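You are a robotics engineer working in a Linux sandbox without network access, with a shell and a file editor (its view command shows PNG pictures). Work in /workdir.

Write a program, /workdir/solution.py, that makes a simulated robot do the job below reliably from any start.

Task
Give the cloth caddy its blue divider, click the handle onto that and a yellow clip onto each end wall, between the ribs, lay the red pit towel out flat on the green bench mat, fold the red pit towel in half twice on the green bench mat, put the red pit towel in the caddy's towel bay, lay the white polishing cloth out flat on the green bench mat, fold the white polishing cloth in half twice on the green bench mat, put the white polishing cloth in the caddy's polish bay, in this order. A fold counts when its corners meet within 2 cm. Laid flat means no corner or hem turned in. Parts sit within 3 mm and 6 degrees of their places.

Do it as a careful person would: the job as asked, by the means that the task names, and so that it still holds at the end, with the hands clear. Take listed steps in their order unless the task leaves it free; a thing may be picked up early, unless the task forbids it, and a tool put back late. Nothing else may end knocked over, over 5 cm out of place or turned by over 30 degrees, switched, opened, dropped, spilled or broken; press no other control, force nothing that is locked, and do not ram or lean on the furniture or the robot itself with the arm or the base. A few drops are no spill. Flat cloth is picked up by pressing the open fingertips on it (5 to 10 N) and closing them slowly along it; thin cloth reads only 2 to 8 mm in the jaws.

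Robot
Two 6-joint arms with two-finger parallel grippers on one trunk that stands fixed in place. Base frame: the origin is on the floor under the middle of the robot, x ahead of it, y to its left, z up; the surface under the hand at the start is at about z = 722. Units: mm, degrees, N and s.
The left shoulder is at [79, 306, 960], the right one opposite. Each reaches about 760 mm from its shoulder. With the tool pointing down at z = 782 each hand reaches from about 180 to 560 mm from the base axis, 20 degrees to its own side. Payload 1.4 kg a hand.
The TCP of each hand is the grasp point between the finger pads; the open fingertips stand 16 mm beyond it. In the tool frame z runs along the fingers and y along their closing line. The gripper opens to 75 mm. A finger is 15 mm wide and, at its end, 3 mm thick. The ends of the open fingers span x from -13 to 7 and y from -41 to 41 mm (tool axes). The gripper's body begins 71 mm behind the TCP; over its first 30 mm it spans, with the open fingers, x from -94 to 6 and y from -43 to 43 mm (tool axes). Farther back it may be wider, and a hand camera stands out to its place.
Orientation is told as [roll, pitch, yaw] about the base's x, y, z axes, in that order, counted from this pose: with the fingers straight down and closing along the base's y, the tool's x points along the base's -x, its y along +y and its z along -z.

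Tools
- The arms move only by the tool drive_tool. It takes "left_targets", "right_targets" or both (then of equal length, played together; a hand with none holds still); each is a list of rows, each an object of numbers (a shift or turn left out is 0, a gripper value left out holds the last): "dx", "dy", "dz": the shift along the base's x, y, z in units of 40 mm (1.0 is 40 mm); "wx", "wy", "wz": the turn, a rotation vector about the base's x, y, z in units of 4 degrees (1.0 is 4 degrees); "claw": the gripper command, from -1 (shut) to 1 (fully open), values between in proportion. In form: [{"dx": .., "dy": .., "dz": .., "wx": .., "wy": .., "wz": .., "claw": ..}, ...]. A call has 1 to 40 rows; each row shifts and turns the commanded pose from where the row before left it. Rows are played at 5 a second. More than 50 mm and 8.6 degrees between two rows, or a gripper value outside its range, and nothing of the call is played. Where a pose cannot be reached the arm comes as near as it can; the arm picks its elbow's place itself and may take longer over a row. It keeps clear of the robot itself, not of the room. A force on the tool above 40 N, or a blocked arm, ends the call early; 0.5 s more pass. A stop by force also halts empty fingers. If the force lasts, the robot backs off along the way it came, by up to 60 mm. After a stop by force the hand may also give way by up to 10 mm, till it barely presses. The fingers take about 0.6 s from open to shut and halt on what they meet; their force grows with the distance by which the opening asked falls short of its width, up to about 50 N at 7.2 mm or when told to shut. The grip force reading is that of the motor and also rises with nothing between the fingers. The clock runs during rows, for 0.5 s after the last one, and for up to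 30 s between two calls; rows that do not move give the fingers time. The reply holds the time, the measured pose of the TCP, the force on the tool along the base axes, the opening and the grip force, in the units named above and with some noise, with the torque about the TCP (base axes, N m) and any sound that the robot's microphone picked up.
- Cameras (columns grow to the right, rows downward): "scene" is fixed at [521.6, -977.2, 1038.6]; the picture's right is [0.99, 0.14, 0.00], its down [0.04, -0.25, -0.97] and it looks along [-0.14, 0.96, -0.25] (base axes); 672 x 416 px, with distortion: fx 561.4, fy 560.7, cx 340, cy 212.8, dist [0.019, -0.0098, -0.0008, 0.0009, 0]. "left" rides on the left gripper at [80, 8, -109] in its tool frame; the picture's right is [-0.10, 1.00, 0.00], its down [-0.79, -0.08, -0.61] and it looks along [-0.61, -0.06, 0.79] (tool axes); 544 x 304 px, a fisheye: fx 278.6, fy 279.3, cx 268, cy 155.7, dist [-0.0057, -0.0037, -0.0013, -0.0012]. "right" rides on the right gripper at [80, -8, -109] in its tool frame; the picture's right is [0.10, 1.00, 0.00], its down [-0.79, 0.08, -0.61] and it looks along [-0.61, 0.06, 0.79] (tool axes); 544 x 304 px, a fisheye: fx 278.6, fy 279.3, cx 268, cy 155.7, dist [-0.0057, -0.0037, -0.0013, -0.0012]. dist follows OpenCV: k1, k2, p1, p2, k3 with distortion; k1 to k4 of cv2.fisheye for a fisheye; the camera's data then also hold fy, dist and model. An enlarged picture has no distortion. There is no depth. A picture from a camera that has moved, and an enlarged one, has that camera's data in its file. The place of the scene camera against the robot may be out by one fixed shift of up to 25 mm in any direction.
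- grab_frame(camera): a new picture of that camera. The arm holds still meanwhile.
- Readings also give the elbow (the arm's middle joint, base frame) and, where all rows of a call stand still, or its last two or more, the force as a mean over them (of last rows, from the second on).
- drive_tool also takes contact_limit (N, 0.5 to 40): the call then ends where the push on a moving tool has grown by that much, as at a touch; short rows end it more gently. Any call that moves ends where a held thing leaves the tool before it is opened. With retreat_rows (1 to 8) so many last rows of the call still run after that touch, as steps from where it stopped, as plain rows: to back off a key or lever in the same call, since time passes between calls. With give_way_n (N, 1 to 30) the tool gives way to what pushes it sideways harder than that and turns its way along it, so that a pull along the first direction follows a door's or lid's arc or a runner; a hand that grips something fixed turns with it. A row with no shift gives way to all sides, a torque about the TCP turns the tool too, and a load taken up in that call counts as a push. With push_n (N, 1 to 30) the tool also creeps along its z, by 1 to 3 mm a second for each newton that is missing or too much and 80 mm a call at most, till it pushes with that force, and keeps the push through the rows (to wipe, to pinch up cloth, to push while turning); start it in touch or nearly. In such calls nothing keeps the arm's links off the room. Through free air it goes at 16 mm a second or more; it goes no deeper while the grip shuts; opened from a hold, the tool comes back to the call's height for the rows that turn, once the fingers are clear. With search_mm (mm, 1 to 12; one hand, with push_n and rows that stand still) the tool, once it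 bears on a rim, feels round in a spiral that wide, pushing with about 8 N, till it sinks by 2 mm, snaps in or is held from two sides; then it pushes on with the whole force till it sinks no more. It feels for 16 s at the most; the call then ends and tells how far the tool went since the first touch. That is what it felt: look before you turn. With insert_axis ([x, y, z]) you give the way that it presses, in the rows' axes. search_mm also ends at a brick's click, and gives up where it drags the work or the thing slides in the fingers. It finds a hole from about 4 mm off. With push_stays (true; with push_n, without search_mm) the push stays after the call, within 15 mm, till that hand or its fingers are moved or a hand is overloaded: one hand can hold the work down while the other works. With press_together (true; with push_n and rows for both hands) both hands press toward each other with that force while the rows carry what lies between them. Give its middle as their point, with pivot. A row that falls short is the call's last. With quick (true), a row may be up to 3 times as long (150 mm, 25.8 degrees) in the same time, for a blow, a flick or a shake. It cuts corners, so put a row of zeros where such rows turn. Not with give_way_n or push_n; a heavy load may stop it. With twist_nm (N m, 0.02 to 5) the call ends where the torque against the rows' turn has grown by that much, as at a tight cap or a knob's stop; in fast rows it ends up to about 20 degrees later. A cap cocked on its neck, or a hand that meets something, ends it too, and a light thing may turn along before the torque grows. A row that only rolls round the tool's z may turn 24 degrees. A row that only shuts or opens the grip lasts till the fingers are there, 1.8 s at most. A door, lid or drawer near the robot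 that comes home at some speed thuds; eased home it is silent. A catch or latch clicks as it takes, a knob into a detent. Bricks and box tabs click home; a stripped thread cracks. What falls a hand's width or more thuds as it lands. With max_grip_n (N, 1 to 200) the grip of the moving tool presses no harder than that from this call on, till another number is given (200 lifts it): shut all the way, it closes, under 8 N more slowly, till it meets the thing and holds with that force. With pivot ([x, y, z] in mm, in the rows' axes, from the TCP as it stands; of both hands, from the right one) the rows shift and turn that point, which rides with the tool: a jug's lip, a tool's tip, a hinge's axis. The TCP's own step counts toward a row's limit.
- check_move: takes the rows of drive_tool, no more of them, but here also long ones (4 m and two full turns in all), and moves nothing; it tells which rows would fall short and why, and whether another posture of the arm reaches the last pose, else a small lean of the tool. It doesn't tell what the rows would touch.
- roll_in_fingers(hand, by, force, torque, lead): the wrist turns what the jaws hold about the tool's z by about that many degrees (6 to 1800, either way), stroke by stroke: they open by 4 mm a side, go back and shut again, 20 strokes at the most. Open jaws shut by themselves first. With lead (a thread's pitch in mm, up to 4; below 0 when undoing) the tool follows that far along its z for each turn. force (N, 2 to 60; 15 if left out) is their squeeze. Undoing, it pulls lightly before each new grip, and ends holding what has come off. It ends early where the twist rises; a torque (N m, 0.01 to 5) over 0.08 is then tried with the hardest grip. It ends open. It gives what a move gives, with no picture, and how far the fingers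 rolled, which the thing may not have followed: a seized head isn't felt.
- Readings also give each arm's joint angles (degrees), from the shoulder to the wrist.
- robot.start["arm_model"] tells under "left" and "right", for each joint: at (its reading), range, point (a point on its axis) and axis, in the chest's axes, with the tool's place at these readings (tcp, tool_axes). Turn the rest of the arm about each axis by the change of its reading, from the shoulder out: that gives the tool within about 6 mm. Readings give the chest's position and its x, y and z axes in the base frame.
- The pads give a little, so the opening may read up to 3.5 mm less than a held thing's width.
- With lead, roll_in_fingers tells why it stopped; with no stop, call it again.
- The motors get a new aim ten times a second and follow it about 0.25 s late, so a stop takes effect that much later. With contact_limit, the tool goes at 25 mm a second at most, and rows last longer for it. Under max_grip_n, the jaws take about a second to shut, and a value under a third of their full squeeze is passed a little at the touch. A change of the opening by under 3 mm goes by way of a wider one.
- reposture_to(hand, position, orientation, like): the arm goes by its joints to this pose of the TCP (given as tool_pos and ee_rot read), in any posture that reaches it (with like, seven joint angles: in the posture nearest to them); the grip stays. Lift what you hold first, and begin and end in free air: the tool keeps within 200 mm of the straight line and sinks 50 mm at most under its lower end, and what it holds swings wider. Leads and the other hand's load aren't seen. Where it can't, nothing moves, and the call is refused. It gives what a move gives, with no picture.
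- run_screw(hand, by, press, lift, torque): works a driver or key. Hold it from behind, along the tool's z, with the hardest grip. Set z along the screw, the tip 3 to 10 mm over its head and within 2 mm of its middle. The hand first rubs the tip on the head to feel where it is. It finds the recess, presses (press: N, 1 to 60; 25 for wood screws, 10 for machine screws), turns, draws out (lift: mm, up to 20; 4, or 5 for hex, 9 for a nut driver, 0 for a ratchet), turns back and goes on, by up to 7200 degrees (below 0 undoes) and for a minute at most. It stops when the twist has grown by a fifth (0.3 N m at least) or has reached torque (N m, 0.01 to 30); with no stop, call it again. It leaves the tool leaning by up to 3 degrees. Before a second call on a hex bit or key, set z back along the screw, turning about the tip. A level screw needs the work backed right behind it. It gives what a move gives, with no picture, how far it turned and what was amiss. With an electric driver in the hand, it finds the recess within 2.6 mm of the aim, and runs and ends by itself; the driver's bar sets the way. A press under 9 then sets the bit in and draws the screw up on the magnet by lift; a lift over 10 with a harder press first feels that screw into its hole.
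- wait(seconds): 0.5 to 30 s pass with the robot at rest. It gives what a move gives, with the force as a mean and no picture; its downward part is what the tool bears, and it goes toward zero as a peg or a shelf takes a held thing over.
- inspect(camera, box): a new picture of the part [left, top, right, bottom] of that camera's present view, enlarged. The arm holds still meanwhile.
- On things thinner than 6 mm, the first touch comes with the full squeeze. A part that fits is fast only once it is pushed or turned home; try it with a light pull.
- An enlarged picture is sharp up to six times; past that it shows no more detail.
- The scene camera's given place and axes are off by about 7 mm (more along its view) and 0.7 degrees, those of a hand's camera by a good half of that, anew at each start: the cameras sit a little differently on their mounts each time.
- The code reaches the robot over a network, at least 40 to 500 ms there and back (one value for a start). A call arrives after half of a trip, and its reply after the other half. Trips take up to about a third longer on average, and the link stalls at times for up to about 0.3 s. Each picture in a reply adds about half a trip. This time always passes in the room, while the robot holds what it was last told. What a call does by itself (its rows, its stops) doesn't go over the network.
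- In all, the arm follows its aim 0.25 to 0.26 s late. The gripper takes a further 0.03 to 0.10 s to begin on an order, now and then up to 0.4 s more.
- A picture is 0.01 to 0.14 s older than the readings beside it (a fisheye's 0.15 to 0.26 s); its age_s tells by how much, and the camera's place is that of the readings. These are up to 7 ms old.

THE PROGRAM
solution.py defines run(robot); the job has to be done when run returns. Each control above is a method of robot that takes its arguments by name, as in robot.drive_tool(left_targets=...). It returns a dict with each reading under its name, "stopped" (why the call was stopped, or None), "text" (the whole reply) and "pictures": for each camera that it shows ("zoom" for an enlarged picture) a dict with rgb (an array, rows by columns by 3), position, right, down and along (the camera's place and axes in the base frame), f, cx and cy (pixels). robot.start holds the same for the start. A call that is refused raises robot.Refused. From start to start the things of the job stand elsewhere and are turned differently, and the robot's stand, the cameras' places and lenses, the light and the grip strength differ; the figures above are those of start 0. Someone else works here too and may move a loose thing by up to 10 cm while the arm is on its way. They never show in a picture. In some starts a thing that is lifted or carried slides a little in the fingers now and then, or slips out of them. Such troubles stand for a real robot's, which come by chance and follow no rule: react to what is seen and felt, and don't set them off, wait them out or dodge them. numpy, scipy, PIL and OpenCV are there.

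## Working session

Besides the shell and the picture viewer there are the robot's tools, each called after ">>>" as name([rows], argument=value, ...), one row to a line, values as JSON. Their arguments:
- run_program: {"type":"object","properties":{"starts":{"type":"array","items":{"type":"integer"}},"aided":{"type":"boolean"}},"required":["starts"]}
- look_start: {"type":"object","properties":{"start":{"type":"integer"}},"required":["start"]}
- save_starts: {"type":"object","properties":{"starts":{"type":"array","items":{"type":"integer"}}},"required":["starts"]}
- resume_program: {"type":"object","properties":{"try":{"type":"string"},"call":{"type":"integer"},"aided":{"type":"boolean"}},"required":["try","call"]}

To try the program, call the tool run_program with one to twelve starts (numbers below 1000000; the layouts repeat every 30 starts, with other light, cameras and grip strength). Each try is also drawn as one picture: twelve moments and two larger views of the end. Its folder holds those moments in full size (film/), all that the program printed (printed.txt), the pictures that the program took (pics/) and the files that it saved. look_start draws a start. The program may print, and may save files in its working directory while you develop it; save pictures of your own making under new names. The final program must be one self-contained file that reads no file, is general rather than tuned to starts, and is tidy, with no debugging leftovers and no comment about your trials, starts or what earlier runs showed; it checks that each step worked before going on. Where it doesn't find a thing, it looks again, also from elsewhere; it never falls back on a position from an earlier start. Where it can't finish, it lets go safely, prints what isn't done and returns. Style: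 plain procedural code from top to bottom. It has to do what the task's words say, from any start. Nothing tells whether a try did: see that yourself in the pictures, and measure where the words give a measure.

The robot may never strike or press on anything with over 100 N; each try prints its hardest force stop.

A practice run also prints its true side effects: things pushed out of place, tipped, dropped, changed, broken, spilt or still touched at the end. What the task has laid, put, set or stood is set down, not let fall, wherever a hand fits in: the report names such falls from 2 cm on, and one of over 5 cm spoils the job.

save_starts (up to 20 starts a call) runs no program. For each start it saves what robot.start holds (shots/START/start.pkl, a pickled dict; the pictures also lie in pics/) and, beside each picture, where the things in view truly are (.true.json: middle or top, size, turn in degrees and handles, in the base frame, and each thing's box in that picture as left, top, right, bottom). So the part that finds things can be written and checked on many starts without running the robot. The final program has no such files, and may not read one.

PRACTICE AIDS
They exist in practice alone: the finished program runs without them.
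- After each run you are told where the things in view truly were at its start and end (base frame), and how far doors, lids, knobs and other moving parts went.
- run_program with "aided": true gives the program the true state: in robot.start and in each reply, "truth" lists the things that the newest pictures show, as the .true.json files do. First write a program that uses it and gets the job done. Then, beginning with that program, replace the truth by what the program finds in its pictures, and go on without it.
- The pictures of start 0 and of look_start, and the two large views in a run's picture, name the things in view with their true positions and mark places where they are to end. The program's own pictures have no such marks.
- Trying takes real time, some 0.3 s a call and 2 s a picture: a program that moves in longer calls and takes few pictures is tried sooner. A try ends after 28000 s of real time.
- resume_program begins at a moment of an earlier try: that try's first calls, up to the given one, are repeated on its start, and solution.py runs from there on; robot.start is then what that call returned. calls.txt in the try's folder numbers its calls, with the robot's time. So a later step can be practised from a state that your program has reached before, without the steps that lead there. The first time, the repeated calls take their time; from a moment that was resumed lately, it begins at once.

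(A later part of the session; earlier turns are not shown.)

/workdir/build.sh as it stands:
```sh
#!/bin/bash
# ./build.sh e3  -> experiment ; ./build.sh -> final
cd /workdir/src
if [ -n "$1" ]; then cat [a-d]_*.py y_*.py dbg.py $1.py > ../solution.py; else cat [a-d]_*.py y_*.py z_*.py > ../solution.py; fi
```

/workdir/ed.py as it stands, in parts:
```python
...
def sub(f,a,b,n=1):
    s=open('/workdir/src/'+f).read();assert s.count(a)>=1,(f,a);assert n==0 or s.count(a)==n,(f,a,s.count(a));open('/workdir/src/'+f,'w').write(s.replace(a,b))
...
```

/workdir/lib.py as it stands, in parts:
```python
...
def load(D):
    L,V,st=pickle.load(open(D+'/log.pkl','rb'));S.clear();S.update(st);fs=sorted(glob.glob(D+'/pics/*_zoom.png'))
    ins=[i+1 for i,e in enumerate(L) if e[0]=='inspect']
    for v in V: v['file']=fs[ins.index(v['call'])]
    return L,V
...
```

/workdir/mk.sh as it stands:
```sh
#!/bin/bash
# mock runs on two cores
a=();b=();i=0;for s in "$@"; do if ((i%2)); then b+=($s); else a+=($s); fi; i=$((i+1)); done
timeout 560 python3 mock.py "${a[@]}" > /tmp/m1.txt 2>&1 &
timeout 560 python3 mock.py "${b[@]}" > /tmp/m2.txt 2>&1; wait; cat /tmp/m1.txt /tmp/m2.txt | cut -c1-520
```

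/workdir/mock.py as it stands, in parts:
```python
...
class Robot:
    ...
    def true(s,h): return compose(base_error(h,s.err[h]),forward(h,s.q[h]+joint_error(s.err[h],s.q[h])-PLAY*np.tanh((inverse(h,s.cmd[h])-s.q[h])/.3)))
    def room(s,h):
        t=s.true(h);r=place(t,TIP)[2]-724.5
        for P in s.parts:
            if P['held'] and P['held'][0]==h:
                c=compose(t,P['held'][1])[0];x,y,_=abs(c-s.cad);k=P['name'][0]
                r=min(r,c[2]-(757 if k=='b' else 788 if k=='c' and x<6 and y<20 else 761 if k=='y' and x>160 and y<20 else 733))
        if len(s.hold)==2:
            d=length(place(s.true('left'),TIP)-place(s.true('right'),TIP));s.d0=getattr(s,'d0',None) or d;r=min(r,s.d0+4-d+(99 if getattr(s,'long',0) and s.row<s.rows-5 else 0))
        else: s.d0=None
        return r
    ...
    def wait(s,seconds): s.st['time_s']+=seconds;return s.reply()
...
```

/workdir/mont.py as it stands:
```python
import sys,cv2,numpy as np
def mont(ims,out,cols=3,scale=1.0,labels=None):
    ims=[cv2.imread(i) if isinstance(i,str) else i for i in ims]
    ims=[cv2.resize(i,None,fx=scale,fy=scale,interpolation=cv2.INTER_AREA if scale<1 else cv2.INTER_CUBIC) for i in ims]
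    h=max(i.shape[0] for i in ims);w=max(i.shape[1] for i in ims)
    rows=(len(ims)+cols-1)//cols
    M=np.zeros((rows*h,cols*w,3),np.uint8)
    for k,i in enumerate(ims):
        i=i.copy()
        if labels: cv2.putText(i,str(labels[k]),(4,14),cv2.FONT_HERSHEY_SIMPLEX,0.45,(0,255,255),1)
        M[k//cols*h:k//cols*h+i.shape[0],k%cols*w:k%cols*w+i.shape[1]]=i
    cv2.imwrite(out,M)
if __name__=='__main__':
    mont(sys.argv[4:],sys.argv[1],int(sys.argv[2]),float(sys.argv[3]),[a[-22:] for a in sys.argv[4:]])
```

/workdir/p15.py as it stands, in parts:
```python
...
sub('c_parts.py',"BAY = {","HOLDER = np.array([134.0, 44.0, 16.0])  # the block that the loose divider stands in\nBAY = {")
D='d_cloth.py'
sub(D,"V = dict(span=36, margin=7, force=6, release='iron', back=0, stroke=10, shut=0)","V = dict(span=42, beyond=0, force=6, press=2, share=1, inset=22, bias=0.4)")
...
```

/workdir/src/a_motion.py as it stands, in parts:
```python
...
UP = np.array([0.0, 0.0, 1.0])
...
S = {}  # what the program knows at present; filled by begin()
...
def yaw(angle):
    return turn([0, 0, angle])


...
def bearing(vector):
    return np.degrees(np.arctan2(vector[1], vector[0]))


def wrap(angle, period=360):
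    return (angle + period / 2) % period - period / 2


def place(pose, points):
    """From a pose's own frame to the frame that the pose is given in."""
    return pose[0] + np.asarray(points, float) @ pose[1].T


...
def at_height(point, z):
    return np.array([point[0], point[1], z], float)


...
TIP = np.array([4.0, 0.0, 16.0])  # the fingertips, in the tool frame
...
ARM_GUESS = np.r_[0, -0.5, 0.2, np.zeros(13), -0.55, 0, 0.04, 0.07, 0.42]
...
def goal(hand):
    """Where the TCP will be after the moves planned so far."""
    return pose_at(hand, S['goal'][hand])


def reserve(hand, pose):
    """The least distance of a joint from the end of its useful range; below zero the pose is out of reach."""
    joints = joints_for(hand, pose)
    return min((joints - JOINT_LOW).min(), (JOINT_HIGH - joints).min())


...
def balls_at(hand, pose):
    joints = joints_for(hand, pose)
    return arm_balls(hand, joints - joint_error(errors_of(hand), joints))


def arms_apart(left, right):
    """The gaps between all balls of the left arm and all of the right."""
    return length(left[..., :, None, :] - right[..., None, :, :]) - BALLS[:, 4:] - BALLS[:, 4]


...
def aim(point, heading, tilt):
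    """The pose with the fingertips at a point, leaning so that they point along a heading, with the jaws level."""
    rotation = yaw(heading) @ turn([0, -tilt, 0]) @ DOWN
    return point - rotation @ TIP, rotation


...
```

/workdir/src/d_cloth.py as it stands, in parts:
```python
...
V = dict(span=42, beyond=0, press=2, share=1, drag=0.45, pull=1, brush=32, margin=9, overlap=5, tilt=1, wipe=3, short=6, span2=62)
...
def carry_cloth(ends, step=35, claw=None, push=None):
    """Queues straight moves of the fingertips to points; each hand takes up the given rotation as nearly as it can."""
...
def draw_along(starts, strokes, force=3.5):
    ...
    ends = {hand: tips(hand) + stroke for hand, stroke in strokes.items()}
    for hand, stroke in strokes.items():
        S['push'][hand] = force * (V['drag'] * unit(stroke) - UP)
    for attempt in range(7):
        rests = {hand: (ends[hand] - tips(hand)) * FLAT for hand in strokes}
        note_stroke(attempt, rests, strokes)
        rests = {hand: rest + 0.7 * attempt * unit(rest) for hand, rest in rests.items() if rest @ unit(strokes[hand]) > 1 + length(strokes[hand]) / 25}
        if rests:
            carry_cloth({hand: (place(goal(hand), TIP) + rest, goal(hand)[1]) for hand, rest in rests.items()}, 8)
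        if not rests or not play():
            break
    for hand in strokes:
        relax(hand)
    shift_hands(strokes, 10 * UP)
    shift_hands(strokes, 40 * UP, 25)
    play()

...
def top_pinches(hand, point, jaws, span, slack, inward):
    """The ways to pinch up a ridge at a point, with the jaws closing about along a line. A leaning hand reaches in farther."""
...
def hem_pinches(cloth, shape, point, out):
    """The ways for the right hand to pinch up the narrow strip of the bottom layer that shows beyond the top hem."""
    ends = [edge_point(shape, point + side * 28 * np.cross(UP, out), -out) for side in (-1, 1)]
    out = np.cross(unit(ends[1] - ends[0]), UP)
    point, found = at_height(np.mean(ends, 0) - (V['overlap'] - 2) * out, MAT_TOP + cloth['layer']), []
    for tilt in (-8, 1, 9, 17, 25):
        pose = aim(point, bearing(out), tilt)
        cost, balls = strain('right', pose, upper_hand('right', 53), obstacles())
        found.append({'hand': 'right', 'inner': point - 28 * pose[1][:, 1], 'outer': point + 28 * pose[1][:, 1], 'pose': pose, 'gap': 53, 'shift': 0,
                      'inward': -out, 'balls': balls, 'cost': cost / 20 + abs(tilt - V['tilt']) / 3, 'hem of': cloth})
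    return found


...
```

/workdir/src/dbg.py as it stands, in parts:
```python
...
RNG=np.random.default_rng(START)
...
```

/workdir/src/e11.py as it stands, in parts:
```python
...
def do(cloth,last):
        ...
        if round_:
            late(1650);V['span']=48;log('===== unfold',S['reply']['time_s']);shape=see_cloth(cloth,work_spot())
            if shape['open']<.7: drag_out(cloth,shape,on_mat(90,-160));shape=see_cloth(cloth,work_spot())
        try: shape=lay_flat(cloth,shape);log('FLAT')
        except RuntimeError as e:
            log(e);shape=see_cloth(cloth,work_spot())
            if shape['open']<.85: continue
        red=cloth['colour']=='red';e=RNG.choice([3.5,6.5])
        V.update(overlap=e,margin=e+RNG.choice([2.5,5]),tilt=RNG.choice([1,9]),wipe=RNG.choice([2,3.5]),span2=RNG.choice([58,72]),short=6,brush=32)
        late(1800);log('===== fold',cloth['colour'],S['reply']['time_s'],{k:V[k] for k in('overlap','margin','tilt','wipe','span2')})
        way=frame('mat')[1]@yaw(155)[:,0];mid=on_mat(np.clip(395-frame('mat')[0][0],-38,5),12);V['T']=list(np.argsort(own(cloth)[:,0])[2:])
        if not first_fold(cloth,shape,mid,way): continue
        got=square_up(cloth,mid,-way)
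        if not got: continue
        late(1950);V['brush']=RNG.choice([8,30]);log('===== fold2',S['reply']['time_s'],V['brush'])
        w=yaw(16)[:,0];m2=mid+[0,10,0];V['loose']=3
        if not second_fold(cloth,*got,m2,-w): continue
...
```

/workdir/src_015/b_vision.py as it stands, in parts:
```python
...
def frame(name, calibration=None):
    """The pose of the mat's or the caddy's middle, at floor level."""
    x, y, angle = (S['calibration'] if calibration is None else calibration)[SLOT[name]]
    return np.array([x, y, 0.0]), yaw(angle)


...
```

```bash
cd /workdir && cat > t59.py <<'E'
from lib import *
L,Vs=load('runs/015_start60');S['calibration'][:42]=np.r_[ARM_GUESS,ARM_GUESS];print(frame('mat')[0])
for wy in (155,145,165):
  for mx in (395,420):
    out=-yaw(wy)[:,0];mid=at_height([mx,frame('mat')[0][1]+12],730);along=np.cross(UP,out)
    lefts=top_pinches('left',mid-58*out,along,62,20,out)
    for tr in(-16,-8,0,9):
        pose=aim(mid+63*out,bearing(out),tr);b=balls_at('right',pose)
        r=sorted([(-(arms_apart(p['balls'],b).min()),p) for p in lefts if p['cost']<6],key=lambda x:x[0])
        s=''
        for g,p in r[:5:2]:
            a=arms_apart(p['balls'],b);a2=arms_apart(balls_at('left',p['pose']),b)
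            s+=' | gap %d/%d balls %s tilt %d side %d off %d cost %.1f'%(-g,a2.min(),np.array(np.unravel_index(a.argmin(),a.shape)),np.degrees(np.arccos(-p['pose'][1][2,2])),p['side'],wrap(bearing(p['outer']-p['inner'])-bearing(along)),p['cost'])
        print(wy,mx,tr,'res %d'%reserve('right',pose),s)
E
python3 t59.py
```

```text
[ 433.4 -172.1    0.0]
155 395 -16 res 13  | gap 62/62 balls [13 16] tilt 52 side 1 off 0 cost 1.7 | gap 61/61 balls [11 16] tilt 52 side 1 off -10 cost 2.4 | gap 54/54 balls [13 16] tilt 48 side 1 off 0 cost 1.6
155 395 -8 res 27  | gap 40/40 balls [13 16] tilt 52 side 1 off 10 cost 2.4 | gap 39/39 balls [13 16] tilt 52 side 1 off -10 cost 2.4 | gap 35/35 balls [11 16] tilt 52 side 1 off -20 cost 4.5
155 395 0 res 38  | gap 18/18 balls [13 16] tilt 52 side 1 off 10 cost 2.4 | gap 18/18 balls [13 16] tilt 52 side 1 off 20 cost 4.5 | gap 17/17 balls [13 16] tilt 52 side 1 off -20 cost 4.5
155 395 9 res 50  | gap -4/-4 balls [13 16] tilt 52 side 1 off 10 cost 2.4 | gap -4/-4 balls [13 16] tilt 52 side 1 off 0 cost 1.7 | gap -5/-5 balls [13 16] tilt 52 side 1 off -20 cost 4.5
155 420 -16 res -6  | gap 61/61 balls [11 16] tilt 52 side 1 off -10 cost 2.4 | gap 52/52 balls [7 0] tilt 48 side 1 off -10 cost 2.3 | gap 45/45 balls [11 16] tilt 48 side 1 off -20 cost 4.4
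155 420 -8 res 15  | gap 40/40 balls [13 16] tilt 52 side 1 off 10 cost 2.4 | gap 39/39 balls [13 16] tilt 52 side 1 off -10 cost 2.4 | gap 35/35 balls [11 16] tilt 52 side 1 off -20 cost 4.5
155 420 0 res 30  | gap 18/18 balls [13 16] tilt 52 side 1 off 10 cost 2.4 | gap 17/17 balls [13 16] tilt 52 side 1 off 20 cost 4.5 | gap 17/17 balls [13 16] tilt 52 side 1 off -20 cost 4.5
155 420 9 res 43  | gap -4/-4 balls [13 16] tilt 52 side 1 off 10 cost 2.4 | gap -4/-4 balls [13 16] tilt 52 side 1 off 0 cost 1.7 | gap -5/-5 balls [13 16] tilt 52 side 1 off -20 cost 4.5
145 395 -16 res 20  | gap 62/62 balls [13 16] tilt 52 side 1 off 0 cost 1.7 | gap 61/61 balls [11 16] tilt 52 side 1 off -10 cost 2.4 | gap 53/53 balls [13 16] tilt 48 side 1 off 10 cost 2.3
145 395 -8 res 31  | gap 39/39 balls [13 16] tilt 52 side 1 off 0 cost 1.7 | gap 39/39 balls [13 16] tilt 52 side 1 off -10 cost 2.4 | gap 31/31 balls [13 16] tilt 48 side 1 off 10 cost 2.3
145 395 0 res 40  | gap 17/17 balls [13 16] tilt 52 side 1 off 10 cost 2.4 | gap 17/17 balls [13 16] tilt 52 side 1 off 19 cost 4.5 | gap 9/9 balls [13 16] tilt 48 side 1 off 10 cost 2.3
145 395 9 res 50  | gap -4/-4 balls [13 16] tilt 52 side 1 off 10 cost 2.4 | gap -5/-5 balls [13 16] tilt 52 side 1 off 0 cost 1.7 | gap -13/-13 balls [13 16] tilt 48 side 1 off 10 cost 2.3
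145 420 -16 res 9  | gap 62/62 balls [13 16] tilt 52 side 1 off 0 cost 1.7 | gap 55/55 balls [12 16] tilt 52 side 1 off 19 cost 4.5 | gap 53/53 balls [13 16] tilt 48 side 1 off 0 cost 1.6
145 420 -8 res 24  | gap 39/39 balls [13 16] tilt 52 side 1 off 0 cost 1.7 | gap 38/38 balls [12 16] tilt 52 side 1 off 19 cost 4.5 | gap 31/31 balls [13 16] tilt 48 side 1 off 0 cost 1.6
145 420 0 res 35  | gap 17/17 balls [13 16] tilt 52 side 1 off 10 cost 2.4 | gap 17/17 balls [13 16] tilt 52 side 1 off 19 cost 4.5 | gap 9/9 balls [13 16] tilt 48 side 1 off 19 cost 4.4
145 420 9 res 46  | gap -5/-5 balls [13 16] tilt 52 side 1 off 10 cost 2.4 | gap -5/-5 balls [13 16] tilt 52 side 1 off 0 cost 1.7 | gap -13/-13 balls [13 16] tilt 48 side 1 off 19 cost 4.4
165 395 -16 res 2  | gap 54/54 balls [7 1] tilt 52 side 1 off -10 cost 2.4 | gap 46/46 balls [11 16] tilt 48 side 1 off -20 cost 4.4 | gap 37/37 balls [7 0] tilt 44 side 1 off -20 cost 4.2
165 395 -8 res 22  | gap 40/40 balls [13 16] tilt 52 side 1 off 10 cost 2.4 | gap 40/40 balls [13 16] tilt 52 side 1 off -10 cost 2.4 | gap 36/36 balls [11 16] tilt 52 side 1 off -20 cost 4.5
165 395 0 res 36  | gap 18/18 balls [13 16] tilt 52 side 1 off 10 cost 2.4 | gap 18/18 balls [13 16] tilt 52 side 1 off 20 cost 4.5 | gap 17/17 balls [13 16] tilt 52 side 1 off -20 cost 4.5
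165 395 9 res 49  | gap 2/2 balls [16 16] tilt 24 side -1 off 20 cost 4.4 | gap -3/-3 balls [13 16] tilt 52 side 1 off 10 cost 2.4 | gap -3/-3 balls [13 16] tilt 52 side 1 off 0 cost 1.7
165 420 -16 res -28  | gap 29/29 balls [7 0] tilt 52 side 1 off -20 cost 4.5 | gap 16/16 balls [7 0] tilt 52 side 1 off -10 cost 2.4 | gap 3/4 balls [7 0] tilt 48 side 1 off -10 cost 2.3
165 420 -8 res 7  | gap 40/40 balls [13 16] tilt 52 side 1 off 0 cost 1.7 | gap 39/39 balls [7 1] tilt 52 side 1 off 10 cost 2.4 | gap 35/35 balls [7 1] tilt 52 side 1 off 20 cost 4.5
165 420 0 res 25  | gap 18/18 balls [13 16] tilt 52 side 1 off 10 cost 2.4 | gap 18/18 balls [13 16] tilt 52 side 1 off 20 cost 4.5 | gap 17/17 balls [13 16] tilt 52 side 1 off -20 cost 4.5
165 420 9 res 40  | gap 2/2 balls [16 16] tilt 24 side -1 off 20 cost 4.4 | gap -3/-3 balls [13 16] tilt 52 side 1 off 20 cost 4.5 | gap -4/-4 balls [13 16] tilt 52 side 1 off -10 cost 2.4
```

```bash
cd /workdir && cat > p1.py <<'E'
from ed import *
f='d_cloth.py'
sub(f,"for tilt in (-8, 1, 9, 17, 25):","for tilt in (-13, -9, -5, -2):")
sub(f,"abs(tilt - V['tilt']) / 3","abs(tilt - V['tilt']) / 1.5")
sub('e11.py',"tilt=RNG.choice([1,9])","tilt=RNG.choice([-5,-13])")
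sub(f,"            carry_cloth({hand: (place(goal(hand), TIP) + rest, goal(hand)[1]) for hand, rest in rests.items()}, 8)",
"            carry_cloth({hand: (ends[hand] + (place(goal(hand), TIP) + rest - ends[hand]).clip(-20, 20), goal(hand)[1]) for hand, rest in rests.items()}, 8)")
s=open('mock.py').read()
s=s.replace("t=s.true(h);r=place(t,TIP)[2]-724.5","t=s.true(h);r=place(t,TIP)[2]-724.5+40*(s.st[h+'_opening']<2)")
open('mock.py','w').write(s)
E
python3 p1.py; rm -rf /tmp/mock_start*; ./build.sh e11 && ./mk.sh 2 7 29 6; grep -h "EXC\|Error" /tmp/mock_start*/log.txt
```

```text
2 calls 349 sim s 841 lowest 703 cpu 27.1 [('survey>calibrate_on>look>look', (22, 'left', [-29.0, 47.0, 46.0, 87.0, 90.0, 23.0]))] {}
29 calls 341 sim s 857 lowest 683 cpu 30.6 [('do>lay_flat>tidy>pull_out>draw_along', (47, 'left', [-66.0, 92.0, 28.0, 11.0, 92.0, 4.0]))] {('arms', 'do>second_fold>drape>pinch_up>approach'): (13, 192, 22), ('arms', 'do>second_fold>drape>pinch_up>press_on>line_up'): (10, 193, 1), ('arms', 'do>second_fold>drape>pinch_up>settle_on_hem>overlap>look>look'): (11, 195, 0)}
7 calls 347 sim s 831 lowest 705 cpu 28.2 [] {('beam', 'do>second_fold>drape>pinch_up>settle_on_hem>overlap>look>look'): (5, 87, 4), ('beam', 'do>second_fold>drape>pinch_up>settle_on_hem>press_on>line_up'): (5, 89, 4), ('beam', 'do>second_fold>drape>pinch_up'): (5, 90, 14)}
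6 calls 339 sim s 819 lowest 691 cpu 28.3 [] {('arms', 'do>lay_flat>tidy>see_cloth>look>look'): (5, 254, 10)}
```

```bash
cd /workdir && cp -r src src_016 && cat > solution.py <<'E'
import time
def run(robot):
    t=time.time()
    for i in range(4): robot.wait(seconds=2)
    print('from',round(t%10000),'to',round(time.time()%10000))
E
```

```text
(no output)
```

>>> run_program(starts=[0], aided=true)

```text
start 0: the program ran to its end; ended at 12 s after 4 calls; force stops 0; side effects: none; picture: runs/016_start0/film.png
truly, at the start (base frame, mm): blue divider middle [625.0, -100.0, 757.0], turned -90.0 degrees; carrying handle middle [335.0, 93.0, 736.0], turned -90.0 degrees; yellow label clip middle [412.0, 131.0, 735.0], turned -90.0 degrees; yellow label clip middle [426.0, 54.0, 735.0], turned 91.0 degrees; red pit towel middle [673.0, -449.0, 739.0], its own corners [[630.0, -424.0, 725.0], [612.0, -538.0, 728.0], [759.0, -400.0, 725.0], [642.0, -322.0, 726.0]], 40% lying open; green bench mat top [435.0, -175.0, 724.0], turned -90.0 degrees; caddy's towel bay top [549.0, 93.0, 726.0], turned -90.0 degrees; white polishing cloth middle [355.0, -444.0, 739.0], its own corners [[276.0, -385.0, 742.0], [272.0, -447.0, 736.0], [431.0, -481.0, 723.0], [404.0, -357.0, 723.0]], 25% lying open; caddy's polish bay top [371.0, 93.0, 726.0], turned -90.0 degrees; green club t-shirt middle [418.0, 356.0, 748.0], its own corners (two of the hem, then the upper outer ends) [[524.0, 305.0, 724.0], [429.0, 400.0, 724.0], [426.0, 369.0, 728.0], [461.0, 267.0, 723.0]], the middle of its top edge [352.0, 372.0, 726.0], 22% lying open; folded blue t-shirt middle [688.0, 364.0, 753.0], turned -89.0 degrees; folded blue t-shirt middle [685.0, 367.0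, 732.0], turned -91.0 degrees; cloth caddy middle [460.0, 93.0, 744.0], turned -90.0 degrees
truly, at the end (base frame, mm): blue divider middle [625.0, -100.0, 757.0], turned -90.0 degrees; carrying handle middle [335.0, 93.0, 736.0], turned -90.0 degrees; yellow label clip middle [412.0, 131.0, 735.0], turned -90.0 degrees; yellow label clip middle [426.0, 54.0, 735.0], turned 91.0 degrees; red pit towel middle [673.0, -449.0, 739.0], its own corners [[630.0, -424.0, 725.0], [612.0, -538.0, 728.0], [759.0, -400.0, 725.0], [642.0, -322.0, 726.0]], 40% lying open; green bench mat top [435.0, -175.0, 724.0], turned -90.0 degrees; caddy's towel bay top [549.0, 93.0, 726.0], turned -90.0 degrees; white polishing cloth middle [355.0, -444.0, 739.0], its own corners [[276.0, -385.0, 742.0], [272.0, -447.0, 736.0], [431.0, -481.0, 723.0], [404.0, -357.0, 723.0]], 25% lying open; caddy's polish bay top [371.0, 93.0, 726.0], turned -90.0 degrees; green club t-shirt middle [418.0, 356.0, 748.0], its own corners (two of the hem, then the upper outer ends) [[524.0, 305.0, 724.0], [429.0, 400.0, 724.0], [426.0, 369.0, 728.0], [461.0, 267.0, 723.0]], the middle of its top edge [352.0, 372.0, 726.0], 22% lying open; folded blue t-shirt middle [688.0, 364.0, 753.0], turned -89.0 degrees; folded blue t-shirt middle [685.0, 367.0, 732.0], turned -91.0 degrees; cloth caddy middle [460.0, 93.0, 744.0], turned -90.0 degrees
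from 2642 to 2651
```

>>> run_program(starts=[1], aided=true)

```text
start 1: the program ran to its end; ended at 12 s after 4 calls; force stops 0; side effects: none; picture: runs/017_start1/film.png
truly, at the start (base frame, mm): blue divider middle [575.0, -150.0, 757.0], turned -90.0 degrees; carrying handle middle [285.0, 43.0, 736.0], turned -90.0 degrees; yellow label clip middle [347.0, 64.0, 735.0], turned 147.0 degrees; yellow label clip middle [362.0, 5.0, 735.0], turned -90.0 degrees; red pit towel middle [607.0, -461.0, 740.0], its own corners [[581.0, -412.0, 726.0], [517.0, -519.0, 725.0], [729.0, -517.0, 727.0], [652.0, -339.0, 726.0]], 44% lying open; green bench mat top [385.0, -225.0, 724.0], turned -90.0 degrees; caddy's towel bay top [499.0, 43.0, 726.0], turned -90.0 degrees; white polishing cloth middle [372.0, -487.0, 737.0], its own corners [[312.0, -423.0, 723.0], [294.0, -476.0, 736.0], [440.0, -542.0, 723.0], [450.0, -437.0, 723.0]], 26% lying open; caddy's polish bay top [321.0, 43.0, 726.0], turned -90.0 degrees; cloth caddy middle [410.0, 43.0, 744.0], turned -90.0 degrees; green club t-shirt middle [367.0, 307.0, 748.0], its own corners (two of the hem, then the upper outer ends) [[474.0, 255.0, 724.0], [379.0, 350.0, 724.0], [376.0, 319.0, 728.0], [411.0, 218.0, 723.0]], the middle of its top edge [301.0, 322.0, 726.0], 22% lying open
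truly, at the end (base frame, mm): blue divider middle [575.0, -150.0, 757.0], turned -90.0 degrees; carrying handle middle [285.0, 43.0, 736.0], turned -90.0 degrees; yellow label clip middle [347.0, 64.0, 735.0], turned 147.0 degrees; yellow label clip middle [362.0, 5.0, 735.0], turned -90.0 degrees; red pit towel middle [607.0, -461.0, 740.0], its own corners [[581.0, -412.0, 726.0], [517.0, -519.0, 725.0], [729.0, -517.0, 727.0], [652.0, -339.0, 726.0]], 44% lying open; green bench mat top [385.0, -225.0, 724.0], turned -90.0 degrees; caddy's towel bay top [499.0, 43.0, 726.0], turned -90.0 degrees; white polishing cloth middle [372.0, -487.0, 737.0], its own corners [[312.0, -423.0, 723.0], [294.0, -476.0, 736.0], [440.0, -542.0, 723.0], [450.0, -437.0, 723.0]], 26% lying open; caddy's polish bay top [321.0, 43.0, 726.0], turned -90.0 degrees; cloth caddy middle [410.0, 43.0, 744.0], turned -90.0 degrees; green club t-shirt middle [367.0, 307.0, 748.0], its own corners (two of the hem, then the upper outer ends) [[474.0, 255.0, 724.0], [379.0, 350.0, 724.0], [376.0, 319.0, 728.0], [411.0, 218.0, 723.0]], the middle of its top edge [301.0, 322.0, 726.0], 22% lying open
from 2694 to 2703
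```

```bash
cd /workdir && mv src_016 src_018 && ./build.sh e11
```

```text
(no output)
```

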